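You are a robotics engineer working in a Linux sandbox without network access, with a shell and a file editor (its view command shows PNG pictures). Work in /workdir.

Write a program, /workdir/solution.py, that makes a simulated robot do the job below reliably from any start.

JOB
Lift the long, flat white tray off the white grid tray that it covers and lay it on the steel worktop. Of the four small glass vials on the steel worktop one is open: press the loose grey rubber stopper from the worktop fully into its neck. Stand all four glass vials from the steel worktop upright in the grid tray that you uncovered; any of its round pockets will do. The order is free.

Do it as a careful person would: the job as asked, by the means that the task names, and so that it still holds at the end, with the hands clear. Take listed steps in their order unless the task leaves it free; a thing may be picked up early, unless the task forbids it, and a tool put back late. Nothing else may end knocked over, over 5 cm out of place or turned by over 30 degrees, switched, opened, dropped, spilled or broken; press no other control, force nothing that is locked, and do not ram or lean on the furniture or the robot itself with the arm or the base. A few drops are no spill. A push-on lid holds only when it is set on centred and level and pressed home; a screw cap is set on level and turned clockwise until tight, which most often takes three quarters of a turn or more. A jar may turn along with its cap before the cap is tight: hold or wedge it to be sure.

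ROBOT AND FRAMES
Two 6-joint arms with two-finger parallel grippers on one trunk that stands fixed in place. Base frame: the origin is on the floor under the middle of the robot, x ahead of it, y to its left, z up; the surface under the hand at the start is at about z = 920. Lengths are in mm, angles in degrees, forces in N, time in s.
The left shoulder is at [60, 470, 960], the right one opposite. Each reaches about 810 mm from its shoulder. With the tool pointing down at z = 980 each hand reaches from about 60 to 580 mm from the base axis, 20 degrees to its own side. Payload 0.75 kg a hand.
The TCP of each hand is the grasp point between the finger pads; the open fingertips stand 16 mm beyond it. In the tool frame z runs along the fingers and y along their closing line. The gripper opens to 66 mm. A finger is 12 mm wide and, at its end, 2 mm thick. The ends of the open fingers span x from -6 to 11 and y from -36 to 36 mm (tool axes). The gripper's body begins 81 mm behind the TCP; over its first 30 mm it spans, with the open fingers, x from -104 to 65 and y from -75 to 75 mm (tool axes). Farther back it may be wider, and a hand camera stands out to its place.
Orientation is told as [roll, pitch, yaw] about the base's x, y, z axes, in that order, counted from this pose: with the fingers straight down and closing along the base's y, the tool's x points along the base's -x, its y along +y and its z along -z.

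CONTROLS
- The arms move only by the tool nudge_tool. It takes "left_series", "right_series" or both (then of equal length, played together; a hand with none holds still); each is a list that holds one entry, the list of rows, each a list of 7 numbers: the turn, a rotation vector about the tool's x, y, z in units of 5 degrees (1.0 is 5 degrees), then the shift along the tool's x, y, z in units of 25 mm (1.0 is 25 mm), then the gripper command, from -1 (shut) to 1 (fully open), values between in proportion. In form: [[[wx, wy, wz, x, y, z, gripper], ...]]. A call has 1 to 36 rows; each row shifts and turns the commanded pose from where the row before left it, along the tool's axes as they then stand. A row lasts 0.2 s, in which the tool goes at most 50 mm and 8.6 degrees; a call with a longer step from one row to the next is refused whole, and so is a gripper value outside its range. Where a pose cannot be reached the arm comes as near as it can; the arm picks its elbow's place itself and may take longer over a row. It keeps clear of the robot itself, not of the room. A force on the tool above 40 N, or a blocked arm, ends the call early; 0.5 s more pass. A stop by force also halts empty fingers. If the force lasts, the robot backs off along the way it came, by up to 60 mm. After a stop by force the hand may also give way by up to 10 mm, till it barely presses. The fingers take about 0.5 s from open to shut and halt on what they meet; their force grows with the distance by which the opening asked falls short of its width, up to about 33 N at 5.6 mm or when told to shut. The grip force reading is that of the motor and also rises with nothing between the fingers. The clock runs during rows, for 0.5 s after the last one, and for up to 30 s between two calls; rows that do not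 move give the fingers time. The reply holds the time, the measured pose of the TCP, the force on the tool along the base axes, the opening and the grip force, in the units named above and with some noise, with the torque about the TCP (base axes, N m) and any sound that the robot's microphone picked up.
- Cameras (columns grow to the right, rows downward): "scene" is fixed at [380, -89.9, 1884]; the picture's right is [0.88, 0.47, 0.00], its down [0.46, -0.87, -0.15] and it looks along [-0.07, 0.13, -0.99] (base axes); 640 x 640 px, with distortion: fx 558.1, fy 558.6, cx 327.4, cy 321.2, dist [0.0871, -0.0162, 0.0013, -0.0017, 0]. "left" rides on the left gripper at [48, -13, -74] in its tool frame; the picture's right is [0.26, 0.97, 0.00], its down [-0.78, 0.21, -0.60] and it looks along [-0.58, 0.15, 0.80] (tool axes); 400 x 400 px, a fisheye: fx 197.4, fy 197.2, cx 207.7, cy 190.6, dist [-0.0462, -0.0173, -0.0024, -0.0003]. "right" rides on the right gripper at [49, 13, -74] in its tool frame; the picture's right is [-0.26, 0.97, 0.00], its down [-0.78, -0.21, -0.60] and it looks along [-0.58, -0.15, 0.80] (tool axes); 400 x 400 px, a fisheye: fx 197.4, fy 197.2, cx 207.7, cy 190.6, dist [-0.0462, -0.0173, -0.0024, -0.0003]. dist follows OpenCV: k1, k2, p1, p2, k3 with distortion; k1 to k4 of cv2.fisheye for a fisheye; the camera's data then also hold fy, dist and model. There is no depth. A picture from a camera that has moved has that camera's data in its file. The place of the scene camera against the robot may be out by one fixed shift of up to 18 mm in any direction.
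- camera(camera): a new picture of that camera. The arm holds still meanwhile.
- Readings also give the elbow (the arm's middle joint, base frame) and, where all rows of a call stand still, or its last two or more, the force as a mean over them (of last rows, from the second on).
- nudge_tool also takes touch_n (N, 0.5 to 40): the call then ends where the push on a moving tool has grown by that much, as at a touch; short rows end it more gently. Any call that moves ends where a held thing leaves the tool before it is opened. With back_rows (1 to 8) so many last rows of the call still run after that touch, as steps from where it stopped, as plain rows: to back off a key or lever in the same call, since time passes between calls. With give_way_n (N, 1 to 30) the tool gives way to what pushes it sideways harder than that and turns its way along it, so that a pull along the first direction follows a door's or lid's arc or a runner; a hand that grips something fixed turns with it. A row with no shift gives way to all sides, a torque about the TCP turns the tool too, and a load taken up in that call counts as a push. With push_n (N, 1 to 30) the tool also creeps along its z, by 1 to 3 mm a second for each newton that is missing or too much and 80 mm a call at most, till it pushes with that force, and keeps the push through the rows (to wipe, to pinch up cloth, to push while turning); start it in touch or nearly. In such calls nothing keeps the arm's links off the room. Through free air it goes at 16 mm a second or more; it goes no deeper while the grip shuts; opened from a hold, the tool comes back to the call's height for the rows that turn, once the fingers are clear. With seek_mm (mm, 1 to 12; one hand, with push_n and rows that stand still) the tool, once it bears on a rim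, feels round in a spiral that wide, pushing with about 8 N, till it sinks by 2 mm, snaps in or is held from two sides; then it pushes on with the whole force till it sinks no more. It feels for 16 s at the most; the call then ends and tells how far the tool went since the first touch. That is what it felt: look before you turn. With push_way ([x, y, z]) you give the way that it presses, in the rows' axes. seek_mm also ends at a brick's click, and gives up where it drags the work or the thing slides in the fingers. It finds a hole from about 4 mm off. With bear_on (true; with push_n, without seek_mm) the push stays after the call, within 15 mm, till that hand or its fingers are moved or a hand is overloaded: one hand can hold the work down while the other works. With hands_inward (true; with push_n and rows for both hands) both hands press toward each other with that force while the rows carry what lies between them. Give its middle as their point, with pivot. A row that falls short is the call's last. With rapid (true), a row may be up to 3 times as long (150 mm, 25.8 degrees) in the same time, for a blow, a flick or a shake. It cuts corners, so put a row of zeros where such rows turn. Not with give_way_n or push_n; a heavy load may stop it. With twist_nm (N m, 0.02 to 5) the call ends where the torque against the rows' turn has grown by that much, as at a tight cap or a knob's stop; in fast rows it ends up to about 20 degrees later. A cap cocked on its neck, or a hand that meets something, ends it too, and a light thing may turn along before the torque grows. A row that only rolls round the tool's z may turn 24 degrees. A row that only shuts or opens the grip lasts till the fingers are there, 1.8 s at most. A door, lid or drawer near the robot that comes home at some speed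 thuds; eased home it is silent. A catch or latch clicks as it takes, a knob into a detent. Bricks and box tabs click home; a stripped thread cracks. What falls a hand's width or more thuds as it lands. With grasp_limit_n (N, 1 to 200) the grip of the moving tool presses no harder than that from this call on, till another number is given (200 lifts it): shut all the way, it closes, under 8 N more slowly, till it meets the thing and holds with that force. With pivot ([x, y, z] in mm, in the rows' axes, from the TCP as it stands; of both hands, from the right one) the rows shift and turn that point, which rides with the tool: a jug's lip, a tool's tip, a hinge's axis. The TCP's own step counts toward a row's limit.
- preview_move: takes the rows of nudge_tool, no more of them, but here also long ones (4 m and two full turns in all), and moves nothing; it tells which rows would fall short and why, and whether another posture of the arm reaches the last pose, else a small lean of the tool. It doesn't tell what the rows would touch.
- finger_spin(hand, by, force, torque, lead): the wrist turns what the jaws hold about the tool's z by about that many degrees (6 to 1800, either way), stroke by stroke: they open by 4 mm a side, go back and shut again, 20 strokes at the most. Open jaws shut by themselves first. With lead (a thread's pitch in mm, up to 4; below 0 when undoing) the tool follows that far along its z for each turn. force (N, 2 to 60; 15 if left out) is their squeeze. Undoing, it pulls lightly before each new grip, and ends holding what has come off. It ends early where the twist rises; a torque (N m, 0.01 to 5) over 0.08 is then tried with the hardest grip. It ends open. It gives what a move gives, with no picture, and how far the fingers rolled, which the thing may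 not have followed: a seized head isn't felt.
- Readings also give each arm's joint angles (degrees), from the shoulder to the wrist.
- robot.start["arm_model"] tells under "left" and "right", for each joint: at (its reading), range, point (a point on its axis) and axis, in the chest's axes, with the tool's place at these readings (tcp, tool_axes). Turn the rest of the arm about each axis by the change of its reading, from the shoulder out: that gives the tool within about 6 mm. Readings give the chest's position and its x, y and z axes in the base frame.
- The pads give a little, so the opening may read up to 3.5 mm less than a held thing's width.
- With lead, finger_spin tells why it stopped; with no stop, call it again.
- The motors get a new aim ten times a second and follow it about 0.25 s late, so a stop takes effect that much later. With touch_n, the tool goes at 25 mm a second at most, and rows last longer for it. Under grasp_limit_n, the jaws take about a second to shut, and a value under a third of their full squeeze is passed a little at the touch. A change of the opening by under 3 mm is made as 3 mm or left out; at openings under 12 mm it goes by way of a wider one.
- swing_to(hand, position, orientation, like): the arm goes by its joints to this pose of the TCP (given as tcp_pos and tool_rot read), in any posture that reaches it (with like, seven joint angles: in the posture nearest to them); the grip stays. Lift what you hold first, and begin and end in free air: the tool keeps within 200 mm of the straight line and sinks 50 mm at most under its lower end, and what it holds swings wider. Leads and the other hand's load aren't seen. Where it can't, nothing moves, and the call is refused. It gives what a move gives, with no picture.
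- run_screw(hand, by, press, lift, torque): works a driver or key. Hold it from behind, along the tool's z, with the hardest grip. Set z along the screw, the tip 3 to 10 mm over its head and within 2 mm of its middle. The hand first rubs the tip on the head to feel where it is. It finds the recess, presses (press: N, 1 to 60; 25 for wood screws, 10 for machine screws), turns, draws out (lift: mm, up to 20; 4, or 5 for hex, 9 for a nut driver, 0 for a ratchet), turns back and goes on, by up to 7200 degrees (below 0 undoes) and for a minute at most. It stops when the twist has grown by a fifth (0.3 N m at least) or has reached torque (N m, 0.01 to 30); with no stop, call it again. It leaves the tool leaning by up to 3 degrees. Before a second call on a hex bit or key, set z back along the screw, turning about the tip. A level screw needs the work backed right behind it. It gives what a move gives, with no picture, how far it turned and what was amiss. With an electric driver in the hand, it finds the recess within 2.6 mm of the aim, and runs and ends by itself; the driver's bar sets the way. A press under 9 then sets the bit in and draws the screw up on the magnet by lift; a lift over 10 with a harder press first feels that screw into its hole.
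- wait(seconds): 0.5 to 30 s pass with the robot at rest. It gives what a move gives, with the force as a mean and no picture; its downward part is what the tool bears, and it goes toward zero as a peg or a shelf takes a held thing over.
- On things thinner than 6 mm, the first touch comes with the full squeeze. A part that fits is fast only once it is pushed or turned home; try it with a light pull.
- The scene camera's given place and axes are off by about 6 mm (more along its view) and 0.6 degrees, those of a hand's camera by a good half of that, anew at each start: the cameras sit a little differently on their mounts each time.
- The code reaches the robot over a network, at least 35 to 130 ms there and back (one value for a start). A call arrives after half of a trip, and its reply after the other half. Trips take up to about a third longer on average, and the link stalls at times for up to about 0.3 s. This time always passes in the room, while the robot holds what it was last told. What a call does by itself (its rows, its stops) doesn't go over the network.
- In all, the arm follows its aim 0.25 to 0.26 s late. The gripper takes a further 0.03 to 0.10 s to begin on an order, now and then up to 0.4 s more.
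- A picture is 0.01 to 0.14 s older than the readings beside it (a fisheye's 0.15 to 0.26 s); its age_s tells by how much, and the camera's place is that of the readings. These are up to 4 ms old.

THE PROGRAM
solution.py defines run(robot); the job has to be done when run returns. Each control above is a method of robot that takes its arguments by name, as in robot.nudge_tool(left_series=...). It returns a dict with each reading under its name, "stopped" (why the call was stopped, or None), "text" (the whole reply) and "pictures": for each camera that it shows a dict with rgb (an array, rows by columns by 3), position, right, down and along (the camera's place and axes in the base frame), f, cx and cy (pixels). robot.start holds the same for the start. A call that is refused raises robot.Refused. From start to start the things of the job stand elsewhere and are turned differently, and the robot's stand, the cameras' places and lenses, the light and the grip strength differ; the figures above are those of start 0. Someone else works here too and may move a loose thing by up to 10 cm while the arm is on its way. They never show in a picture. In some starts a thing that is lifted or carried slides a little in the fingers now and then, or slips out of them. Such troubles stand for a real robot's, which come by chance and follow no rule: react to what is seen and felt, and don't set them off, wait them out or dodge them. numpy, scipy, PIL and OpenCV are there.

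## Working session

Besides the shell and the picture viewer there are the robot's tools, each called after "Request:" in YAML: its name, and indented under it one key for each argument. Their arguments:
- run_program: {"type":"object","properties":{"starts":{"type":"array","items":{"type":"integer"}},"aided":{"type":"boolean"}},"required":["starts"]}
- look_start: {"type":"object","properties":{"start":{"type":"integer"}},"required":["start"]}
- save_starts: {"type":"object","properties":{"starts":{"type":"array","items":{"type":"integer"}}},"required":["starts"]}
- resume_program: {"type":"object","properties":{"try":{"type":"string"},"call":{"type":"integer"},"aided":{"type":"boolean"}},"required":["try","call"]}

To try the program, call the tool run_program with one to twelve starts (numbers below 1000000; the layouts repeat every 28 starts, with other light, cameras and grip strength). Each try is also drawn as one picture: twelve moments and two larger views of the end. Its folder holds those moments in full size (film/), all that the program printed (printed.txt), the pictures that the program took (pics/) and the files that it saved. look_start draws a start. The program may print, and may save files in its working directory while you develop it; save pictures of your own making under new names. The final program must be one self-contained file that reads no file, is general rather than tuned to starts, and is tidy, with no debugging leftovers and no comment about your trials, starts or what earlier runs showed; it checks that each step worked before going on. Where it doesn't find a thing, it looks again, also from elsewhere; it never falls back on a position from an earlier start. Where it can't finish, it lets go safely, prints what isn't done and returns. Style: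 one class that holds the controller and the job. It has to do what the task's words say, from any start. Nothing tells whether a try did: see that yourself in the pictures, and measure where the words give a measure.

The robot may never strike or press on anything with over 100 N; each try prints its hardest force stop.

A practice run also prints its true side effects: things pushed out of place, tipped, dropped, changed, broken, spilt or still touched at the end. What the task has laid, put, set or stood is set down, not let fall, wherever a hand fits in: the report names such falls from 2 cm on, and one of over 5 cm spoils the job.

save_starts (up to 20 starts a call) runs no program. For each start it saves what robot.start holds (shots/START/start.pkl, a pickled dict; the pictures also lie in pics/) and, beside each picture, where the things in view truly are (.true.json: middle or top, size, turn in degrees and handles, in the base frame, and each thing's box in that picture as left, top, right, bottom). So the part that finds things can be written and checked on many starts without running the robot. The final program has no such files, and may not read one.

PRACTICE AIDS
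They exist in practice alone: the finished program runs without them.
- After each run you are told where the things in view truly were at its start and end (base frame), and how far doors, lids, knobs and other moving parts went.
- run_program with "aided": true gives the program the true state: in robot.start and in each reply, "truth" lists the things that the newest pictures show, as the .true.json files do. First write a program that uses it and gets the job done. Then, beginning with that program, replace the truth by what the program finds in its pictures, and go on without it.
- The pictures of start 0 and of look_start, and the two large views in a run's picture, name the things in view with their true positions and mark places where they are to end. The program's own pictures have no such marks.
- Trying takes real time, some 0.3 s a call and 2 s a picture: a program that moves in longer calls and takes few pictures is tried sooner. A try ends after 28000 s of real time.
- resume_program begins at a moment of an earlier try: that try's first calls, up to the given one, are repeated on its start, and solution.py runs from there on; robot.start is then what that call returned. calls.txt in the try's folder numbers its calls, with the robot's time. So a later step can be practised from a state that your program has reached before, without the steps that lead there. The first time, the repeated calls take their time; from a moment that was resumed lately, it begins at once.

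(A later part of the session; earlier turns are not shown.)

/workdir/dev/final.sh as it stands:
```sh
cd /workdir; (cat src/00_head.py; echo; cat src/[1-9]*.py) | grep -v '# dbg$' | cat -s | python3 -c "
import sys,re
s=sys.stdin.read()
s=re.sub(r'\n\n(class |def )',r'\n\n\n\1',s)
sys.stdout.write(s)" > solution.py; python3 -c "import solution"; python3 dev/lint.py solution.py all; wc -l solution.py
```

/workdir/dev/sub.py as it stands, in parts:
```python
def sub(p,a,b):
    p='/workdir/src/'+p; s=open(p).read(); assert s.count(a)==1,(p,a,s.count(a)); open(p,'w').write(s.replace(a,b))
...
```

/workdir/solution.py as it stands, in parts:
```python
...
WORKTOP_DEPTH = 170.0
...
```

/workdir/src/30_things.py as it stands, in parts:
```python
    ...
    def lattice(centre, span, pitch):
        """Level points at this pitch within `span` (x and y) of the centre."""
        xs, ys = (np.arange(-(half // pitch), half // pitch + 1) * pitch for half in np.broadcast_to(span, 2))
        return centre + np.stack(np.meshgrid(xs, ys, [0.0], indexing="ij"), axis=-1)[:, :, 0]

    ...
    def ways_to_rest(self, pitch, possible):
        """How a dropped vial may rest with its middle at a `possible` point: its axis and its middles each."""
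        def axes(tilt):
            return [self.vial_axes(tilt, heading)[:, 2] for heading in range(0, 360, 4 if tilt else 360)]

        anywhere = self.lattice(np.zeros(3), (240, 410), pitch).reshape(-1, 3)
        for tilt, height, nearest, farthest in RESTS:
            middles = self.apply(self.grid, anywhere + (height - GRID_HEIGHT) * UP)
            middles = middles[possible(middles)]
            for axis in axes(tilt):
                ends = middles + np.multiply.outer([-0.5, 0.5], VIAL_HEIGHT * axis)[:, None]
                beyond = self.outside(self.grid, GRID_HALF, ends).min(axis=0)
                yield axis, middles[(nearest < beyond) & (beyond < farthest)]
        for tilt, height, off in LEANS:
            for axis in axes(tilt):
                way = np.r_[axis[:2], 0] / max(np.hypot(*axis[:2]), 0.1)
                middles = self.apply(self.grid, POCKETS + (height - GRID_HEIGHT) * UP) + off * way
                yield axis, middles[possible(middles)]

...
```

```bash
cd /workdir; sed -n 830,1180p solution.py
```

```text
    def find_tray(self, view, near, span, turns):
        """The best pose of the tray's foot within `span` and `turns` degrees of `near`, and its fit."""
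        outline = self.tray_outline()
        for reach, pitch, turn, step in ((span, 2.5, turns, 1.5), (10, 2, 1.0, 1.0), (2.5, 0.8, 1.0, 0.5)):
            near = self.settled(near)
            feet, best = self.lattice(near[:3, 3], reach, pitch).reshape(-1, 3), (-1.0, near)
            for yaw in np.radians(np.arange(-turn, turn + 0.01, step)):
                axes = self.turn(yaw * UP) @ near[:3, :3]
                scores = self.likeness(view, feet[:, None, None] + outline @ axes.T).mean(axis=-1)
                if scores.max() > best[0]:
                    best = scores.max(), self.pose(feet[scores.argmax()], axes)
            near = best[1]
        shown = self.sample(view.legible, self.project(view, self.apply(near, outline))).mean()
        return self.settled(near), best[0] / max(shown, 0.15)

    # ---------------------------------------------------------------- planning

    def hand_points(self, opening):
        """Points all over the fingers, the camera and the front of the gripper's body."""
        depths = np.linspace(FINGER[0, 0], FINGER[-1, 0], 10)
        sections = np.transpose([np.interp(-depths, -FINGER[:, 0], column) for column in FINGER.T])
        fingers = [self.finger_corners(sections, opening, side).reshape(-1, 3) for side in (-1, 1)]
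        body = [[x, y, -81] for x in np.linspace(-104, 65, 7) for y in np.linspace(-75, 75, 7)]
        return np.vstack([*fingers, body, [[x, y, -71] for x in (38, 65) for y in (-26, 0, 26)]])

    def clearance(self, points, but=None):
        """The least distance of these points from all but one thing; height above a flat top counts double."""
        z = points[..., 2]
        gaps = [2 * (z - self.worktop),
                np.maximum(self.outside(self.grid, GRID_HALF, points), 2 * (z - self.grid[2, 3]))]
        if self.tray is not None and but is not self.tray:
            gaps.append(np.maximum(self.outside(self.tray, TRAY_HALF, points), z - self.tray[2, 3] - TRAY_HEIGHT))
        for thing in self.things:
            if thing is not but:
                beside = np.linalg.norm(np.cross(points - thing.foot, thing.axis), axis=-1) - VIAL_RADIUS
                along = (points - thing.foot) @ thing.axis
                gaps.append(np.max([beside, -along, along - HEIGHT[thing.kind]], axis=0))
        return np.min(gaps, axis=(0, -1))

    @staticmethod
    def leading_tip(lean):
        """The point between the fingertips that a thing is best taken at: lower the more they lean."""
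        return FINGERTIPS + [0.07 * lean, 0, 0]

    def postures(self, arm, point, lean, points, but):
        """Ways to bring the fingertips to a point, best first: (cost, pose) each."""
        found = []
        for swing in np.arange(-90, 91, 15) * (1.0 if lean <= 10 else 0.6):
            pose = self.tool_pose(point, self.bearing(arm, point) + swing, lean, self.leading_tip(lean))
            stretch = np.linalg.norm(self.apply(pose, WRIST_CENTRE) - arm.points[SHOULDER])
            if stretch < ARM_LENGTH:
                room = self.clearance(self.apply(pose, points), but)
                if room > 2.5:
                    cost = 0.1 * abs(swing) + 0.5 * max(0, stretch - 570) + 0.3 * max(0, 14 - room) ** 2
                    found.append((cost, pose))
        return sorted(found, key=lambda entry: entry[0])

    def pocket_floor(self, pocket, grid=None):
        return self.apply(self.grid if grid is None else grid, POCKETS[pocket] - POCKET_DEPTH * UP)

    def carry_height(self, thing, start, end):
        """The least height at which a vial's foot passes clear of everything on a straight way."""
        way = np.linspace(start, end, 30)
        for height in self.grid[2, 3] + np.array([12, 33]):
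            way[:, 2] = height
            others = [other for other in self.things if other is not thing
                      and other.foot[2] + HEIGHT[other.kind] > height - 8]
            if all(np.linalg.norm(way[:, :2] - other.foot[:2], axis=1).min() > 44 for other in others):
                return height
        return self.grid[2, 3] + 45

    def plan_stowing(self, vial):
        """The arm, the grasp and the pocket that suit this vial best."""
        taken = self.pocket_floor(self.used_pockets)
        points, plans = self.hand_points(AROUND[vial.kind]), []
        for arm in self.arms.values():
            for lean in range(0, 56, 5):
                grasps = self.postures(arm, vial.foot + GRIP[vial.kind] * UP, lean, points, vial)
                if not grasps or (plans and lean > min(plan.cost for plan in plans)):
                    continue
                for pocket in range(len(POCKETS)):
                    floor = self.pocket_floor(pocket)
                    nearest = min([np.linalg.norm((floor - foot)[:2]) for foot in taken], default=np.inf)
                    places = self.postures(arm, floor + GRIP[vial.kind] * UP, lean, points, vial)
                    if places and nearest > 20:
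                        height = self.carry_height(vial, vial.foot, floor)
                        cost = (lean + grasps[0][0] + places[0][0] + 0.3 * max(0, 60 - nearest)
                                + 0.5 * (height - self.grid[2, 3] - 12) + 0.02 * np.linalg.norm(floor - vial.foot))
                        plans.append(SimpleNamespace(cost=cost, arm=arm, grasp=grasps[0][1], place=places[0][1],
                                                     pocket=pocket, height=height))
        return self.cheapest(plans)

    def bare_spots(self, view, arm, vial):
        """Spots near this vial that are seen to be free but for it and lie in easy reach of this arm, best first."""
        def cost(spot):
            around = self.lattice(spot, 60, 3)
            away = np.linalg.norm(around - self.middle(vial), axis=-1) > 40
            clutter = ((1 - self.sample(1 - view.edges, self.project(view, around))) * away).mean()
            stretch = np.linalg.norm(spot - arm.points[SHOULDER]) - 440
            crowded = max(0, 70 - self.clearance(spot[None] + 45 * UP, vial))
            return 200 * clutter + 0.002 * stretch ** 2 + 0.03 * np.linalg.norm(spot - vial.foot) + 5 * crowded

        spots = self.apply(self.grid, self.lattice(-GRID_HEIGHT * UP, (100, 360), 20)).reshape(-1, 3)
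        spots = sorted((spot for spot in spots if self.clearance(spot[None] + 25 * UP, vial) > 45), key=cost)
        while spots:
            yield spots[0]
            spots = [spot for spot in spots if np.linalg.norm(spot - spots[0]) > 70]

    def plan_turning(self, arm, vial, lying, rests):
        """The poses that take a toppled vial from its pose `lying` to one of these (cost, pose) rests."""
        points, plans, axis = self.hand_points(NARROW), [], lying[:3, 2]

        def cramped(pose):
            hand = self.apply(pose, points)
            beyond = np.minimum(hand[:, 0] - self.grid[0, 3] - WORKTOP_DEPTH, self.worktop + 70 - hand[:, 2]).max()
            room = min(self.clearance(hand, vial), -beyond)
            return 0.3 * max(0, 14 - room) ** 2 if room > 2.5 else np.inf

        for along, flip, lean, roll in product((21, 13), (0, 180), (-35, -20, 0, 20, 35, 50), (0, -10, 10, -20, 20)):
            point, heading = lying[:3, 3] + along * axis, np.degrees(np.arctan2(axis[1], axis[0])) + flip
            grasp = self.tool_pose(point - (4.5 - 0.09 * abs(roll)) * UP, heading, lean, FINGERTIPS)
            grasp = self.nudged(grasp, np.r_[0, 0, 0, np.radians(roll) * axis], point)
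            cost = cramped(grasp) + 0.7 * abs(roll) - 3 * along
            if cost < np.inf and self.solve(arm, grasp) is not None:
                for more, rest in rests:
                    place = rest @ np.linalg.inv(lying) @ grasp
                    more += cramped(place) + 0.1 * self.gap(grasp, place)[1]
                    plans.append(SimpleNamespace(cost=cost + more, arm=arm, grasp=grasp, place=place))
        return self.cheapest(plans)

    def rests_on(self, spot, arm, vial):
        """The (cost, pose) rests of a vial on this spot: upright, or else lying so that this arm can stand it up."""
        upright = [(0, self.pose(spot, self.vial_axes(0, yaw))) for yaw in range(0, 360, 15)]
        rests = list(upright)
        for yaw in range(0, 360, 30):
            axes = self.vial_axes(RESTS[0][0], yaw)
            rest = self.pose(spot + RESTS[0][1] * UP - VIAL_HEIGHT / 2 * axes[:, 2], axes)
            then = self.plan_turning(arm, vial, rest, upright)
            rests += [(200 + then.cost, rest)] if then else []
        return rests

    def plan_righting(self, view, vial):
        """The arm and the poses that bring a toppled vial to rest on the first bare spot where they can."""
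        heading = np.degrees(np.arctan2(vial.axis[1], vial.axis[0]))
        lying = self.pose(vial.foot, self.vial_axes(np.degrees(np.arccos(vial.axis[2])), heading))
        for spots in islice(zip(*(self.bare_spots(view, arm, vial) for arm in self.arms.values())), 4):
            plans = [self.plan_turning(arm, vial, lying, self.rests_on(spot, arm, vial))
                     for arm, spot in zip(self.arms.values(), spots)]
            if any(plans):
                return self.cheapest(filter(None, plans))
        return None

    def plan_stoppering(self, stopper, vial):
        """The arm and the poses that suit taking the stopper to the vial's mouth best."""
        points, plans = self.hand_points(AROUND[STOPPER]), []
        for arm in self.arms.values():
            for lean in range(0, 56, 5):
                grasps = self.postures(arm, stopper.foot + GRIP[STOPPER] * UP, lean, points, stopper)
                places = self.postures(arm, vial.foot + VIAL_HEIGHT * UP, lean, points, vial)
                if grasps and places:
                    plans.append(SimpleNamespace(cost=lean + grasps[0][0] + places[0][0], arm=arm,
                                                 grasp=grasps[0][1], place=places[0][1]))
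        return self.cheapest(plans)

    def plan_visit(self, thing, point):
        """The arm and the pose that suit bringing the empty fingertips to a point on a thing best."""
        points = self.hand_points(AROUND[thing.kind])
        return self.cheapest([SimpleNamespace(cost=lean + cost, arm=arm, lean=lean, grasp=pose, place=pose)
                              for arm in self.arms.values() for lean in range(0, 56, 5)
                              for cost, pose in self.postures(arm, point, lean, points, thing)])

    def cheapest(self, plans):
        """The best of these plans whose poses are all in reach, or None."""
        for plan in sorted(plans, key=lambda plan: plan.cost):
            poses = plan.grasp, plan.place, *getattr(plan, "way", ())
            if plan.cost < np.inf and all(self.solve(plan.arm, pose) is not None for pose in poses):
                return plan
        return None

    def tray_pinches(self):
        """Poses, in the tray's frame, that pinch the middle of a long wall with the inner finger upright."""
        for side in (-1, 1):
            point = np.array([side * (TRAY_HALF[0] - TRAY_WALL / 2 - 2), 0, GRIP[TRAY]])
            for heading in (-90, 90):
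                for lean in range(0, 41, 10):
                    pinch = self.tool_pose(point, heading, lean, FINGERTIPS)
                    yield lean, self.nudged(pinch, np.array([0, 0, 0, 0, side * FINGER_TAPER, 0]), point)

    def rate_spot(self, view, spot):
        """The cost of laying the tray at this spot, and the height for its way there."""
        points = self.apply(spot, self.lattice(np.zeros(3), TRAY_HALF + 25, 3))
        footprint, away = self.project(view, points), self.outside(self.tray, TRAY_HALF, points) > 20
        clutter = ((self.sample(view.edges, footprint) > 0.85) & away).mean()
        unseen = 1 - self.sample(view.clear, footprint).mean()
        way = [self.between(self.tray, spot, share) for share in np.linspace(0, 1, 15)]
        room, passes = np.inf, True
        for thing in self.things:
            gaps = [self.outside(pose, TRAY_HALF, thing.foot) for pose in way]
            room = min(room, gaps[-1])
            passes &= thing.kind == STOPPER or min(gaps) > min(25, gaps[0] - 1)
        cost = (3000 * clutter + 100 * unseen + 0.02 * np.linalg.norm((spot - self.tray)[:2, 3])
                + 0.5 * max(0, 110 - room) + 60 * (not passes))
        return cost if room > 35 else np.inf, self.grid[2, 3] + (15 if passes else 40)

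    def plan_uncovering(self, view):
        """The arm, the pinch on the tray, a bare part of the worktop for it, and the way there."""
        plans, pinches, points = [], [], self.hand_points(AROUND[TRAY])
        for lean, pinch in self.tray_pinches():
            room = self.clearance(self.apply(self.tray @ pinch, points[points[:, 2] < 0]), self.tray)
            pinches.append((0.5 * lean + max(0, 10 - room) ** 2, pinch))
        for along in np.r_[-460:-319:20, 320:461:20]:
            for across in (-70, -35, 0, 35):
                spot = self.grid @ self.pose([across, along, -GRID_HEIGHT], np.eye(3))
                cost, height = self.rate_spot(view, spot)
                level = self.turn(np.arctan2(self.tray[1, 0], self.tray[0, 0]) * UP)
                way = self.pose([*self.tray[:2, 3], height], level), self.pose([*spot[:2, 3], height], spot[:3, :3])
                plans += [SimpleNamespace(cost=cost + more, arm=arm, spot=spot, grasp=self.tray @ pinch,
                                          place=spot @ pinch, way=[pose @ pinch for pose in way])
                          for arm in self.arms.values() for more, pinch in pinches if cost < np.inf]
        return self.cheapest(plans)

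    # ---------------------------------------------------------------- getting ready

    def locate_grid(self):
        """Find the grid from above. As long as it stands where it stood, that corrects the camera."""
        view = self.look()
        fits = (self.fit_grid(view, guess, (3, 2, 1.5, 1.5)) for guess in self.grid_guesses(view))
        seen = next((fit for fit in fits if fit is not None), None)
        if seen is None:
            raise Setback("the grid tray was not found")
        sight, height = seen[:3, 3] - view.pose[:3, 3], GRID_TOP if self.grid is None else self.grid[2, 3]
        level = self.pose(seen[:3, 3] + sight / sight[2] * (height - seen[2, 3]),
                          self.turn(self.turn_vector(seen[:3, :3])[2] * UP))
        if self.grid is None:
            self.grid = level
        elif (np.array(self.gap(self.grid, level)) > (3, 1)).any():
            self.move_grid(level)
        correction = self.grid @ np.linalg.inv(seen)
        self.scene_correction, view.pose = correction @ self.scene_correction, correction @ view.pose
        return view

    def grid_guesses(self, above):
        """Where the grid may be: where it stood, where it shows from above, or where a hand's camera sees pockets."""
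        def flat(point):
            return self.pose([*point[:2], GRID_TOP], np.eye(3))

        yield self.grid
        yield self.spot_grid(above, flat(WORK_CENTRE), WORK_HALF, [0], GRID_YAWS)
        for view, spot in self.overviews():
            seen = self.fit_grid(view, self.spot_grid(view, flat(spot), (130, 130), (-3, 0, 3), GRID_YAWS), least=4)
            if seen is not None:
                yield self.spot_grid(above, flat(seen[:3, 3]), (130, 130), [0], GRID_YAWS)

    def move_grid(self, pose):
        """Take note that the grid has been shifted, with the vials in it."""
        for arm in self.arms.values():
            arm.sightings = [(angles, np.linalg.inv(pose) @ self.grid @ camera) for angles, camera in arm.sightings]
        self.grid = pose
        for vial in self.stowed():
            vial.foot = self.pocket_floor(vial.pocket)

    def towards_grid(self, arm, share, most):
        """The point at this share of the way from the shoulder to the grid, but at `most` so far out."""
        way = self.grid[:3, 3] - arm.points[SHOULDER]
        return arm.points[SHOULDER] + way * min(share, most / np.linalg.norm(way))

    def calibrate_camera(self, arm):
        """Look at the fingers against the bright worktop, at a few openings."""
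        spot = np.r_[self.towards_grid(arm, 0.7, 460)[:2], TRAVEL_HEIGHT + 30]
        self.travel(arm, self.reach(arm, self.tool_pose(spot, self.bearing(arm, spot), 0, FINGERTIPS)))
        views = []
        for opening in (66, 50, 36):
            self.grip(arm, opening)
            views.append(self.look(arm))
        if not self.calibrate_mount(arm, views):
            raise Setback(f"the {arm.hand} camera did not find its fingers")

    def calibrate_arm(self, arm):
        """Look at the grid from several sides, and fit the arm and its camera to what is seen."""
        if arm.mount_by_fingers is arm.camera:
            self.calibrate_camera(arm)
        for swing, lean, distance in VIEWPOINTS:
            if self.peer(arm, self.towards_grid(arm, 1.0, 730), swing, lean, (15, 0, distance)):
                self.sight_grid(self.look(arm))
        if not self.calibrated(arm):
            raise Setback(f"the {arm.hand} camera did not find the grid tray")

    @staticmethod
    def calibrated(arm):
        return len(arm.sightings) >= 3

    def peer(self, arm, point, swing, lean, local):
        """Bring the open hand to where this point lies at its `local`; False if it can't reach."""
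        for more in range(lean, 56, 5):
            angles = self.solve(arm, self.tool_pose(point, self.bearing(arm, point) + swing, more, local))
            if angles is not None:
                arm.opening = FULL_OPENING
                self.travel(arm, angles)
                return True
        return False

    def sight_grid(self, view):
        """Fit the grid in a hand's picture and add that to the calibration."""
        arm = view.arm
        span = 15 if self.calibrated(arm) else 30 if arm.sightings else 70
        seen = self.fit_grid(view, self.spot_grid(view, self.grid, (span, span), range(-6, 7, 3), range(-8, 9, 2)))
        if seen is not None:
            arm.sightings.append((view.angles, np.linalg.inv(seen) @ view.pose))
            before = self.grid
            self.calibrate()
            self.follow_grid(self.grid @ np.linalg.inv(before))

    def follow_grid(self, change):
        """Move what was measured against the grid along with a better estimate of its pose."""
        self.scene_correction = change @ self.scene_correction
        self.tray = None if self.tray is None else change @ self.tray
        for thing in self.things:
            thing.foot = self.apply(change, thing.foot)

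    def survey(self):
        """With the hands drawn back, see from above how the job stands and where everything is."""
        self.park()
        view = self.locate_grid()
        self.locate_tray(view)
        view.pose = self.scene_correction @ self.camera_pose(view.picture)
        if not self.covered():
            self.check_pockets(view)
        self.things = self.stowed()
        self.find_things(view, WORK_CENTRE, WORK_HALF)
        return view

    def locate_tray(self, view):
        """Find the tray from above, or else with the hands' cameras, unless it lies beyond the picture's edge."""
        if self.tray is not None:
            outline = self.project(view, self.apply(self.tray, self.tray_outline()))
            if self.sample(view.clear, outline).mean() < 0.25:
                return
        for picture, _ in chain([(view, None)], self.overviews()):
            tray = self.spot_tray(picture, 0.45)
            if tray is not None:
                self.tray = tray
                return
        raise Setback("the white tray was not found")

    def spot_tray(self, view, least):
        """The tray's pose in this picture, sought ever farther from where it was, or None."""
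        near, fits = self.grid if self.tray is None else self.tray, []
        for span, turns, enough in ((20, 3, 0.6), (120, 15, least), (200, 45, least)):
            fits.append(self.find_tray(view, near, span, turns))
            tray, score = max(fits, key=lambda fit: fit[1])
            if score > enough:
```

```bash
cd /workdir; sed -n 1180,1524p solution.py
```

```text
            if score > enough:
                return tray
        return None

    def covered(self):
        return self.tray is None or self.tray[2, 3] > self.worktop + 5

    def check_pockets(self, view):
        """Forget the vials that don't show in their pockets, and a stopper that doesn't show on its vial."""
        disc = np.vstack([self.arc(radius, 40, 2 * radius) for radius in (3, 6, 8, 10, 12)]).mean(axis=1)

        def shades(picture):
            points = self.pocket_floor(np.arange(len(POCKETS)), picture.grid)[:, None] + disc
            return np.log((self.sample(picture.gray, self.project(picture, points)) + 1) / picture.white)

        view.grid, self.bare_view = self.grid, self.bare_view or view
        change = np.percentile(np.abs(shades(view) - shades(self.bare_view)), 75, axis=1)
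        for vial in self.stowed():
            if change[vial.pocket] < 0.08:
                self.things = [thing for thing in self.things if thing is not vial]
        if self.stoppered:
            feet = self.lattice(self.stoppered.foot, 2, 1).reshape(-1, 3)
            top = min(np.percentile(self.shades(view, view.gray, foot, 6.5, HEIGHT[CLOSED], 16), 90) for foot in feet)
            if top > 0.5 * view.white:
                self.stoppered.kind, self.stoppered, self.snapped = OPEN, None, False

    def nearest_arm(self, point):
        """The arm nearest to this point, calibrated if the grid is known."""
        arm = min(self.arms.values(), key=lambda arm: np.linalg.norm(point - arm.points[SHOULDER]))
        if self.grid is not None and not self.calibrated(arm):
            self.calibrate_arm(arm)
        return arm

    def overviews(self):
        """Pictures from the hands' cameras high above one spot of the worktop after the other, with the spot."""
        for along in (0, -200, 200, -380, 380):
            spot = np.r_[(WORK_CENTRE if self.grid is None else self.grid[:2, 3]) + [0, along], WORKTOP]
            arm = self.nearest_arm(spot)
            if self.peer(arm, spot, (0, 30, -30)[self.setbacks % 3], 0, self.apply(arm.mount, [0, -60, 250])):
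                view = self.look(arm)
                self.park()
                yield view, spot

    def search(self, kinds):
        """Go over the worktop with the hands' cameras for a thing of these kinds, or else give up all doubts."""
        for view, spot in self.overviews():
            self.find_things(view, spot, (180, 130))
            if self.loose(kinds):
                return
        self.mistaken.clear()
        raise Setback(f"no loose {' or '.join(kinds)} was found")

    def loose(self, kinds):
        return [thing for thing in self.things if thing.pocket is None and thing.kind in kinds]

    def stowed(self):
        return [thing for thing in self.things if thing.pocket is not None]

    # ---------------------------------------------------------------- handling

    def hover(self, arm, pose, height):
        """Go to where lowering the fingertips by `height` gives this pose."""
        goal = self.at_height(arm, self.reach(arm, pose), FINGERTIPS, self.apply(pose, FINGERTIPS)[2] + height)
        now, then = self.where(arm), self.forward(arm, goal)[0]
        if arm.load or np.linalg.norm((now - then)[:2, 3]) < 25:
            self.carry(arm, then, 22 if arm.load else 12)
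        else:
            self.travel(arm, goal)

    def set_down(self, arm, local, target, tolerance=0.5):
        self.line_up(arm, local, target, tolerance)
        return self.go_to_height(arm, local, target[2])

    def remeasure(self, arm, thing, views, span):
        """Take a thing's place from one more close look at it. In a glare, empty glass hardly shows."""
        views.append(self.look(arm))
        expected = np.r_[thing.foot[:2], self.worktop + thing.level]
        foot, score = self.measure(views, thing.kind, expected, span, thing.axis)
        outline = self.project(views[-1], self.facing(views[-1], self.shape(thing.kind), foot, thing.axis))
        glare = (self.sample(views[-1].gray, outline) > 245).mean() * (thing.kind == OPEN)
        if score < 0.42 * (1 - glare):
            self.mistaken.append(thing)
            raise Setback(f"the {thing.kind} is not where it was")
        thing.foot = foot

    def take(self, arm, thing, grasp):
        """Grip a vial or the stopper; the fingers go by close looks at it."""
        arm.opening, planned, views = NARROW if self.toppled(thing.axis) else AROUND[thing.kind], thing.foot, []
        for above, span in ((45, 12), (14, 4)):
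            self.hover(arm, self.shifted(grasp, thing.foot - planned), HEIGHT[thing.kind] - GRIP[thing.kind] + above)
            self.remeasure(arm, thing, views, span)
        grasp = self.shifted(grasp, thing.foot - planned)
        if self.set_down(arm, FINGERTIPS, self.apply(grasp, FINGERTIPS)) > 3:
            raise Setback(f"the fingers did not get round the {thing.kind}")
        if not self.astray(thing):
            self.remeasure(arm, thing, views, 2.4)
        self.close_on(arm, thing.kind, thing.foot, grasp)
        arm.load.foot[1] = 0

    def close_on(self, arm, kind, foot, grasp):
        self.grip(arm, *np.linspace(arm.opening, SQUEEZE[kind], 6)[1:])
        into_hand = np.linalg.inv(self.where(arm))
        arm.load = SimpleNamespace(kind=kind, grasp=grasp, foot=self.apply(into_hand, foot), axis=into_hand[:3, 2],
                                   stranded=False)
        self.check_hold(arm)

    def holds(self, arm):
        return arm.load is not None and 1.8 < self.width(arm) - SQUEEZE[arm.load.kind] < 15

    def check_hold(self, arm):
        if not self.holds(arm):
            raise Setback(f"the {arm.load.kind} is not in the fingers")

    def ferry(self, arm, place, height):
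        """Carry the load, with its foot at this height, to where lowering it gives the pose `place`."""
        self.go_to_height(arm, arm.load.foot, height, 2)
        self.check_hold(arm)
        self.hover(arm, place, height - self.apply(place, arm.load.foot)[2])
        self.check_hold(arm)

    def insert(self, arm, mouth, depth):
        """Lower the load's foot into a hole. Where it lands on the rim, try nearer and farther."""
        ahead = self.where(arm)[:3, 0] * [-1, -1, 0]
        for shift in (0, -2.4, 2.4, -4.8, 4.8):
            self.go_to_height(arm, arm.load.foot, mouth[2] + 8, 2)
            self.check_hold(arm)
            self.line_up(arm, arm.load.foot, mouth + shift * ahead / np.linalg.norm(ahead))
            above = self.go_to_height(arm, arm.load.foot, mouth[2] - depth, wary=20)
            self.check_hold(arm)
            if above < depth / 2:
                return
            arm.load.foot -= max(0, above - depth) * self.where(arm)[2, :3]
        raise Setback(f"the {arm.load.kind} did not go in")

    def ease_off(self, arm):
        """Lift the fingertips off what they bear on, so that they don't drag it along as they open."""
        self.go_to_height(arm, FINGERTIPS, self.apply(self.where(arm), FINGERTIPS)[2] + 1, 0.4)

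    def release(self, arm):
        """Open the fingers, gently at first, and draw them up."""
        if arm.load:
            if arm.load.kind == TRAY:
                self.tray = self.settled(self.where(arm) @ np.linalg.inv(arm.load.grasp) @ self.tray)
            self.grip(arm, *np.linspace(self.width(arm), AROUND[arm.load.kind], 4)[1:])
            arm.load = None
        if self.apply(self.where(arm), FINGERTIPS)[2] < TRAVEL_HEIGHT - 15:
            self.go_to_height(arm, FINGERTIPS, TRAVEL_HEIGHT - 15, 5)

    def let_go(self, arm):
        """After a setback: put back what the hand still holds, or else set it down where it is, and get clear."""
        if self.holds(arm):
            self.relax(arm)
            home, now = (self.apply(pose, arm.load.foot)[2] for pose in (arm.load.grasp, self.where(arm)))
            if not arm.load.stranded:
                arm.load.stranded = True
                self.ferry(arm, arm.load.grasp, max(home, now) + 15)
            self.go_to_height(arm, arm.load.foot, home, wary=50)
        self.release(arm)

    # ---------------------------------------------------------------- the steps

    def uncover_grid(self, view):
        plan = self.plan_uncovering(view)
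        if not plan:
            raise Setback("neither arm can take the white tray to a bare place")
        arm = plan.arm
        if not self.calibrated(arm):
            return self.calibrate_arm(arm)
        arm.opening = AROUND[TRAY]
        for height in (48, 26):
            self.hover(arm, plan.grasp, height)
        self.check_tray()
        if self.set_down(arm, FINGERTIPS, self.apply(plan.grasp, FINGERTIPS), 0.8) > 3.5:
            raise Setback("the fingers did not get round the white tray's wall")
        self.check_tray()
        self.close_on(arm, TRAY, self.tray[:3, 3], plan.grasp)
        miss = np.linalg.inv(plan.grasp) @ self.where(arm)
        for pose in (*plan.way, self.shifted(plan.place, 10 * UP)):
            self.carry(arm, pose @ miss)
            self.check_hold(arm)
        if self.go_to_height(arm, arm.load.foot, self.worktop - 1) > 8:
            raise Setback("the white tray came down on something")
        self.release(arm)

    def check_tray(self):
        seen = self.spot_tray(self.look(), -1)
        change = np.linalg.inv(self.tray) @ seen
        if (np.abs(change[:2, 3]) > (3.5, 15)).any() or self.gap(seen, self.tray)[1] > 3:
            raise Setback("the white tray is not where it was")

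    def stow_next(self, view):
        """Deal with the first vial to which there is a free way: a dropped one, the open one, then the nearest."""
        vials, centre = self.loose((OPEN, CLOSED)), self.grid[:3, 3]
        vials.sort(key=lambda vial: (not self.astray(vial), vial.kind != OPEN, np.linalg.norm(vial.foot - centre)))
        for vial in vials:
            if self.astray(vial):
                self.inspect(vial)
            toppled = self.toppled(vial.axis)
            plan = self.plan_righting(view, vial) if toppled else self.plan_stowing(vial)
            if plan and not self.calibrated(plan.arm):
                return self.calibrate_arm(plan.arm)
            if plan:
                return self.set_right(vial, plan) if toppled else self.stow(vial, plan)
        self.mistaken += vials
        raise Setback("neither arm has a free way to a vial")

    def inspect(self, vial):
        """See from close by how a dropped vial rests."""
        middle = self.middle(vial)
        arm = self.nearest_arm(middle)
        if self.peer(arm, middle, 0, 0, (15, 0, 90)):
            view = self.look(arm)
            self.park()
            seen = self.fallen(view, vial.kind, lambda points: np.linalg.norm((points - middle)[:, :2], axis=1) < 24)
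            if not seen or seen[0].score < 0.5:
                self.mistaken.append(vial)
                raise Setback(f"the {vial.kind} is not where it was")
            vars(vial).update(vars(seen[0]))

    def set_right(self, vial, plan):
        """Pick up a toppled vial, turn it high above everything, and set it on the worktop."""
        arm, height = plan.arm, self.apply(plan.place, FINGERTIPS)[2]
        self.take(arm, vial, plan.grasp)
        self.travel(arm, self.at_height(arm, self.reach(arm, plan.place), FINGERTIPS, height + 15))
        arm.load.grasp = plan.place
        self.check_hold(arm)
        self.go_to_height(arm, FINGERTIPS, height - 3, wary=14)
        self.release(arm)

    def stow(self, vial, plan):
        arm, floor = plan.arm, self.pocket_floor(plan.pocket)
        self.take(arm, vial, plan.grasp)
        self.ferry(arm, self.shifted(plan.place, floor - self.apply(plan.place, arm.load.foot)), plan.height)
        floor = self.look_at_pocket(arm, plan.pocket)[1]
        self.insert(arm, floor + POCKET_DEPTH * UP, POCKET_DEPTH / 2)
        self.go_to_height(arm, arm.load.foot, floor[2])
        vial.pocket, vial.foot = plan.pocket, self.pocket_floor(plan.pocket)
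        self.used_pockets.append(plan.pocket)
        self.release(arm)

    def look_at_pocket(self, arm, pocket):
        """A hand's picture, and the middle of the pocket's floor by the pockets that it shows."""
        view = self.look(arm)
        seen = self.fit_grid(view, self.grid, least=4)
        floor = self.pocket_floor(pocket, seen)
        if seen is None or np.linalg.norm(floor - self.pocket_floor(pocket)) > 5:
            raise Setback("the grid tray is not where it was")
        return view, floor

    def insert_stopper(self):
        stopper, vial = self.loose([STOPPER])[0], next(vial for vial in self.stowed() if vial.kind == OPEN)
        plan = self.plan_stoppering(stopper, vial)
        if not plan:
            self.mistaken.append(stopper)
            raise Setback("neither arm has a free way to take the stopper to the vial")
        arm, lip = plan.arm, vial.foot + VIAL_HEIGHT * UP
        if not self.calibrated(arm):
            return self.calibrate_arm(arm)
        self.take(arm, stopper, plan.grasp)
        self.ferry(arm, self.shifted(plan.place, lip - self.apply(plan.place, arm.load.foot)), lip[2] + 24)
        view, floor = self.look_at_pocket(arm, vial.pocket)
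        foot, _ = self.measure([view], NECK, floor, 2)
        self.measure_load(view)
        self.insert(arm, foot + VIAL_HEIGHT * UP, (plan.place[:3, :3] @ (FINGERTIPS - arm.load.foot))[2])
        self.ease_off(arm)
        self.release(arm)
        vial.kind, self.stoppered, self.snapped = CLOSED, vial, False

    def measure_load(self, view):
        """Take from a picture how far ahead or back the load sits between the fingers."""
        load = view.arm.load
        feet = load.foot + np.outer(np.arange(-3, 3.1, 0.1), np.cross([0, 1, 0], load.axis))
        scores = self.rate(view, load.kind, self.apply(view.tool, feet), view.tool[:3, :3] @ load.axis)
        if scores.max() > 0.35:
            load.foot = feet[scores.argmax()]

    def press_stopper(self):
        """Press with the shut fingertips until the stopper snaps home."""
        vial, top = self.stoppered, (HEIGHT[CLOSED] + PROUD) * UP
        plan = self.plan_visit(vial, vial.foot + top)
        if not plan:
            raise Setback("neither arm has a free way to press the stopper")
        arm, tip = plan.arm, FINGERTIPS + [min(4.5, 0.45 * plan.lean), 0, 0]
        if not self.calibrated(arm):
            return self.calibrate_arm(arm)
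        arm.opening = AROUND[STOPPER]
        self.hover(arm, self.shifted(plan.place, vial.foot + top - self.apply(plan.place, tip)), 16)
        view, floor = self.look_at_pocket(arm, vial.pocket)
        foot, _ = self.measure([view], CLOSED, floor + PROUD * UP, 2.5)
        self.grip(arm, 0)
        self.set_down(arm, tip, foot + (HEIGHT[CLOSED] + 1) * UP)
        outward = (foot - arm.points[SHOULDER]) * [1, 1, 0]
        way = self.forward(arm, arm.aim)[0][:3, :3].T @ (-UP - 0.12 * outward / np.linalg.norm(outward))
        for force in (22, 26, 30):
            if not self.snapped:
                self.send(arm, [arm.aim] * 6, push_n=force, push_way=way.tolist())
        self.relax(arm)
        self.release(arm)
        if not self.snapped:
            raise Setback("the stopper did not snap home")

    def left_to_do(self):
        parts = {"the white tray is not laid on the worktop": self.covered(),
                 f"only {len(self.stowed())} of the four vials stand in the grid": len(self.stowed()) < 4,
                 "the stopper is not pressed home": not (self.stoppered and self.snapped)}
        return [text for text, left in parts.items() if left]

    def step(self, view):
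        """Do the next thing that is left."""
        can_stopper = any(vial.kind == OPEN for vial in self.stowed())
        if self.covered():
            self.uncover_grid(view)
        elif self.stoppered and not self.snapped:
            self.press_stopper()
        elif self.loose((OPEN, CLOSED)):
            self.stow_next(view)
        elif can_stopper and self.loose([STOPPER]):
            self.insert_stopper()
        else:
            self.search([kind for kind in KINDS if self.missing(kind) > 0])
            self.step(view)

    def work(self):
        """Look and do the next step, over and over; after a setback, first put down what is held."""
        for arm in self.arms.values():
            self.relax(arm)
        for round_ in range(ROUNDS + 1):
            try:
                for arm in self.arms.values():
                    self.let_go(arm)
                view = self.survey()
                if not self.left_to_do() or self.setbacks >= SETBACKS or round_ == ROUNDS:
                    break
                self.step(view)
            except (Setback, self.robot.Refused) as setback:
                print("Setback:", setback)
                self.setbacks += 1
                if self.setbacks > SETBACKS + 1:
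                    break
        for text in self.left_to_do():
            print("Not done:", text)


def run(robot):
    VialJob(robot).work()
```

```bash
cd /workdir; python3 - <<'E'
exec(open('/workdir/dev/sub.py').read())
sub('30_things.py','self.lattice(np.zeros(3), (240, 410), pitch)','self.lattice(np.zeros(3), (WORKTOP_DEPTH, 410), pitch)')
E
grep -n "WORKTOP_DEPTH" src/*.py; cat /tmp/exp_rec3.py; cp /tmp/exp_rec3.py /tmp/exp.py; : > /tmp/res.py; sh dev/build.sh; wc -l solution.py; rm -rf /tmp/src_v066; cp -r src /tmp/src_v066
```

```text
src/00_head.py:35:WORKTOP_DEPTH = 170.0
src/30_things.py:143:        anywhere = self.lattice(np.zeros(3), (WORKTOP_DEPTH, 410), pitch).reshape(-1, 3)
src/40_plan.py:101:            beyond = np.minimum(hand[:, 0] - self.grid[0, 3] - WORKTOP_DEPTH, self.worktop + 70 - hand[:, 2]).max()
class Dropper(Aided):
    drop_at=None; drops=0
    def stow(self,vial,plan):
        self.armed=len(self.stowed())==self.drops<3
        try: return super().stow(vial,plan)
        finally: self.armed=False; self.drop_at=None
    def hover(self,arm,pose,height):
        if arm.load and getattr(self,'armed',0):
            self.armed=False; self.drops+=1; self.drop_at=self.rng.uniform(3,85); print('DROP',round(self.drop_at),'from',round(self.apply(self.where(arm),arm.load.foot)[2]-920))
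        return super().hover(arm,pose,height)
    def send(self,arm,aims,grips=None,**o):
        if self.drop_at is not None and len(aims)>8:
            feet=np.array([self.apply(self.forward(arm,q)[0],arm.load.foot) for q in aims])
            d=np.linalg.norm((feet-feet[-1])[:,:2],axis=1)
            k=max(3,min(int(np.argmax(d<=self.drop_at)),len(aims)-2)); self.drop_at=None
            grips=[arm.opening]*k+[28.]*(len(aims)-k)
        return super().send(arm,aims,grips,**o)
def experiment(robot):
    import sys,io,contextlib
    class Tee(io.StringIO):
        def write(s,t): return super().write(t if t in('\n',' ') or not s.getvalue().endswith('\n') else '%d '%(len(robot.log)-1)+t)
    buf=Tee(); buf.write('\n')
    J=Dropper(robot); J.rng=np.random.default_rng(int(abs(robot.start['left_tcp_pos'][0])*1000)+1)
    try:
        with contextlib.redirect_stdout(buf): J.work()
    finally:
        open('out.txt','w').write(buf.getvalue()); seen=set()
        for l in buf.getvalue().split('\n'):
            b=l.partition(' ')[2]
            if b.startswith(('Setback','STOPPED','TIPPED g','TIPPED st','Not done','LOST','GRID','DROP','stood')) and b[:50] not in seen and 'limit at 40' not in b and 'in the fingers' not in b and 'Not done' not in b and 'no loose' not in b: seen.add(b[:50]); print(l[:80])
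1621 solution.py
```

Request:
run_program:
  starts: [591,598,593,602]
  aided: true

```text
start 591: the program ran to its end; ended at 1036 s after 583 calls; force stops 1, the hardest at 40 N; side effects: none; picture: runs/066_start591/film.png
truly, at the start (base frame, mm): flat white tray middle [430.0, 50.0, 957.0], turned -90.0 degrees; steel worktop top [426.0, 197.0, 920.0], turned -90.0 degrees; glass vial middle [440.0, -212.0, 944.0], turned 170.0 degrees; side grid tray middle [430.0, 50.0, 934.0], turned -90.0 degrees; stoppered vial middle [530.0, 250.0, 944.0], turned -90.0 degrees; stoppered vial middle [520.0, -150.0, 944.0], turned -90.0 degrees; stoppered vial middle [360.0, -250.0, 944.0], turned -90.0 degrees; rubber stopper middle [360.0, -250.0, 966.0], turned -90.0 degrees; rubber stopper middle [330.0, -150.0, 925.0], turned -90.0 degrees; rubber stopper middle [520.0, -150.0, 966.0], turned -90.0 degrees; rubber stopper middle [530.0, 250.0, 966.0], turned -90.0 degrees
truly, at the end (base frame, mm): flat white tray middle [362.0, 371.0, 929.0], turned -90.0 degrees; steel worktop top [426.0, 197.0, 920.0], turned -90.0 degrees; glass vial middle [357.0, -30.0, 956.0], turned -13.0 degrees; side grid tray middle [430.0, 50.0, 934.0], turned -90.0 degrees; stoppered vial middle [430.0, 131.0, 956.0], turned -84.0 degrees; stoppered vial middle [430.0, -32.0, 956.0], turned -119.0 degrees; stoppered vial middle [502.0, -31.0, 956.0], turned -81.0 degrees; rubber stopper middle [357.0, -30.0, 978.0], turned -80.0 degrees; rubber stopper middle [430.0, 131.0, 978.0], turned -84.0 degrees; rubber stopper middle [430.0, -32.0, 978.0], turned -119.0 degrees; rubber stopper middle [502.0, -31.0, 978.0], turned -81.0 degrees
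truly, parts that move: lane stop peg slides from 0 (shut) to 25 (open) mm: 0 at the start, 0 to 0 on the way, 0 at the end; doser plunger slides from 0 (shut) to 20 (open) mm: -0 at the start, -0 to -0 on the way, -0 at the end
119 DROP 81 from 40
126 TIPPED glass vial [398.0, -80.0, 931.0] 94
167 TIPPED glass vial [409.0, -130.0, 931.0] 95
271 DROP 30 from 40
340 DROP 39 from 42
347 TIPPED stoppered vial [489.0, 186.0, 931.0] 93
386 TIPPED stoppered vial [513.0, 329.0, 931.0] 93

start 598: the program ran to its end; ended at 1006 s after 558 calls; force stops 0; side effects: none; picture: runs/066_start598/film.png
truly, at the start (base frame, mm): flat white tray middle [430.0, -50.0, 957.0], turned -90.0 degrees; steel worktop top [427.0, 97.0, 920.0], turned -90.0 degrees; glass vial middle [438.0, -255.0, 944.0], turned -97.0 degrees; side grid tray middle [430.0, -50.0, 934.0], turned -90.0 degrees; stoppered vial middle [530.0, 150.0, 944.0], turned -90.0 degrees; stoppered vial middle [520.0, -250.0, 944.0], turned -90.0 degrees; stoppered vial middle [360.0, -350.0, 944.0], turned -90.0 degrees; rubber stopper middle [360.0, -350.0, 966.0], turned -90.0 degrees; rubber stopper middle [330.0, -250.0, 925.0], turned -90.0 degrees; rubber stopper middle [520.0, -250.0, 966.0], turned -90.0 degrees; rubber stopper middle [530.0, 150.0, 966.0], turned -90.0 degrees
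truly, at the end (base frame, mm): flat white tray middle [361.0, 291.0, 929.0], turned -90.0 degrees; steel worktop top [427.0, 97.0, 920.0], turned -90.0 degrees; glass vial middle [431.0, -133.0, 956.0], turned -101.0 degrees; side grid tray middle [431.0, -51.0, 934.0], turned -90.0 degrees; stoppered vial middle [357.0, 31.0, 956.0], turned -78.0 degrees; stoppered vial middle [503.0, -132.0, 956.0], turned -74.0 degrees; stoppered vial middle [357.0, -133.0, 956.0], turned -63.0 degrees; rubber stopper middle [357.0, -133.0, 978.0], turned -63.0 degrees; rubber stopper middle [357.0, 31.0, 978.0], turned -78.0 degrees; rubber stopper middle [431.0, -133.0, 978.0], turned -88.0 degrees; rubber stopper middle [503.0, -132.0, 978.0], turned -74.0 degrees
truly, parts that move: lane stop peg slides from 0 (shut) to 25 (open) mm: 0 at the start, 0 to 0 on the way, 0 at the end; infeed switch turns from 0 (shut) to 60 (open) degrees: 0 at the start, 0 to 0 on the way, 0 at the end; main switch turns from 0 (shut) to 60 (open) degrees: 60 at the start, 60 to 60 on the way, 60 at the end
120 DROP 71 from 40
128 TIPPED glass vial [468.0, -210.0, 931.0] 94
168 TIPPED glass vial [427.0, -230.0, 931.0] 95
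266 DROP 7 from 41
339 DROP 14 from 44
347 TIPPED stoppered vial [383.0, 26.0, 959.0] 53
355 Setback: the stoppered vial is not where it was

start 593: the program ran to its end; ended at 1355 s after 627 calls; force stops 1, the hardest at 40 N; side effects: out vial tipped; out vial was dropped, not set down; picture: runs/066_start593/film.png
truly, at the start (base frame, mm): flat white tray middle [430.0, 50.0, 957.0], turned -90.0 degrees; steel worktop top [426.0, 197.0, 920.0], turned -90.0 degrees; glass vial middle [317.0, -113.0, 944.0], turned 100.0 degrees; side grid tray middle [430.0, 50.0, 934.0], turned -90.0 degrees; stoppered vial middle [530.0, 250.0, 944.0], turned -90.0 degrees; stoppered vial middle [520.0, -150.0, 944.0], turned -90.0 degrees; stoppered vial middle [360.0, -250.0, 944.0], turned -90.0 degrees; rubber stopper middle [330.0, -150.0, 925.0], turned -90.0 degrees; rubber stopper middle [360.0, -250.0, 966.0], turned -90.0 degrees; rubber stopper middle [520.0, -150.0, 966.0], turned -90.0 degrees; rubber stopper middle [530.0, 250.0, 966.0], turned -90.0 degrees
truly, at the end (base frame, mm): flat white tray middle [361.0, 390.0, 929.0], turned -91.0 degrees; steel worktop top [426.0, 197.0, 920.0], turned -90.0 degrees; glass vial middle [356.0, -30.0, 956.0], turned -12.0 degrees; side grid tray middle [430.0, 50.0, 934.0], turned -90.0 degrees; stoppered vial middle [431.0, 171.0, 931.0], turned -104.0 degrees; stoppered vial middle [430.0, -32.0, 956.0], turned -107.0 degrees; stoppered vial middle [502.0, -32.0, 956.0], turned -82.0 degrees; rubber stopper middle [356.0, -30.0, 978.0], turned -83.0 degrees; rubber stopper middle [409.0, 177.0, 930.0], turned -104.0 degrees; rubber stopper middle [430.0, -32.0, 978.0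], turned -107.0 degrees; rubber stopper middle [502.0, -32.0, 978.0], turned -82.0 degrees
truly, parts that move: lane stop peg slides from 0 (shut) to 25 (open) mm: 0 at the start, 0 to 0 on the way, 0 at the end; infeed switch turns from 0 (shut) to 60 (open) degrees: 0 at the start, 0 to 0 on the way, 0 at the end; main switch turns from 0 (shut) to 60 (open) degrees: 60 at the start, 60 to 60 on the way, 60 at the end; outfeed switch turns from 0 (shut) to 60 (open) degrees: 0 at the start, 0 to 0 on the way, 0 at the end; fill button slides from 0 (shut) to 4 (open) mm: -0 at the start, -0 to -0 on the way, -0 at the end
121 DROP 75 from 42
128 TIPPED glass vial [369.0, -139.0, 931.0] 95
167 TIPPED glass vial [410.0, -130.0, 931.0] 95
282 DROP 80 from 44
290 TIPPED stoppered vial [503.0, -90.0, 931.0] 94
331 TIPPED stoppered vial [447.0, -128.0, 931.0] 94
441 DROP 23 from 43
449 TIPPED stoppered vial [431.0, 171.0, 931.0] 93
503 Setback: neither arm has a free way to a vial
538 Setback: the stoppered vial is not where it was

start 602: the program ran to its end; ended at 1113 s after 609 calls; force stops 1, the hardest at 40 N; side effects: none; picture: runs/066_start602/film.png
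truly, at the start (base frame, mm): flat white tray middle [530.0, 50.0, 957.0], turned -90.0 degrees; steel worktop top [527.0, 197.0, 920.0], turned -90.0 degrees; glass vial middle [567.0, -298.0, 944.0], turned 68.0 degrees; side grid tray middle [530.0, 50.0, 934.0], turned -90.0 degrees; stoppered vial middle [630.0, 250.0, 944.0], turned -90.0 degrees; stoppered vial middle [620.0, -150.0, 944.0], turned -90.0 degrees; stoppered vial middle [460.0, -250.0, 944.0], turned -90.0 degrees; rubber stopper middle [460.0, -250.0, 966.0], turned -90.0 degrees; rubber stopper middle [430.0, -150.0, 925.0], turned -90.0 degrees; rubber stopper middle [620.0, -150.0, 966.0], turned -90.0 degrees; doser plunger middle [625.0, 750.0, 1138.0], slid to -0.0 (shut 0.0, open 20.0); digital scale middle [480.0, 970.0, 929.0], turned -90.0 degrees
truly, at the end (base frame, mm): flat white tray middle [462.0, 371.0, 929.0], turned -91.0 degrees; steel worktop top [527.0, 197.0, 920.0], turned -90.0 degrees; glass vial middle [458.0, -30.0, 956.0], turned 25.0 degrees; side grid tray middle [530.0, 50.0, 934.0], turned -90.0 degrees; stoppered vial middle [530.0, 132.0, 956.0], turned -125.0 degrees; stoppered vial middle [529.0, -31.0, 956.0], turned 137.0 degrees; stoppered vial middle [458.0, 35.0, 956.0], turned -57.0 degrees; rubber stopper middle [458.0, -30.0, 978.0], turned -85.0 degrees; rubber stopper middle [458.0, 35.0, 978.0], turned -57.0 degrees; rubber stopper middle [530.0, 132.0, 978.0], turned -125.0 degrees
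truly, parts that move: doser plunger slides from 0 (shut) to 20 (open) mm: -0 at the start, -0 to -0 on the way, -0 at the end; lane stop peg slides from 0 (shut) to 25 (open) mm: 0 at the start, 0 to 0 on the way, 0 at the end; infeed switch turns from 0 (shut) to 60 (open) degrees: 0 at the start, 0 to 0 on the way, 0 at the end; main switch turns from 0 (shut) to 60 (open) degrees: 60 at the start, 60 to 60 on the way, 60 at the end
124 DROP 47 from 41
131 TIPPED glass vial [491.0, -86.0, 931.0] 94
173 TIPPED glass vial [509.0, -128.0, 931.0] 94
286 DROP 22 from 40
294 TIPPED stoppered vial [532.0, -86.0, 931.0] 93
330 TIPPED stoppered vial [510.0, -130.0, 931.0] 93
433 DROP 13 from 42
```

```bash
cd /workdir; sh dev/final.sh; cp solution.py /tmp/final_v3.py; grep -n "truth\|dbg\|open(" solution.py; awk 'length>120' solution.py | wc -l; python3 -c "import ast;ast.parse(open('solution.py').read());print('ok')"; md5sum solution.py
```

```text
1524 solution.py
0
ok
a9436e365d73cad5c9da47943c63d951  solution.py
```

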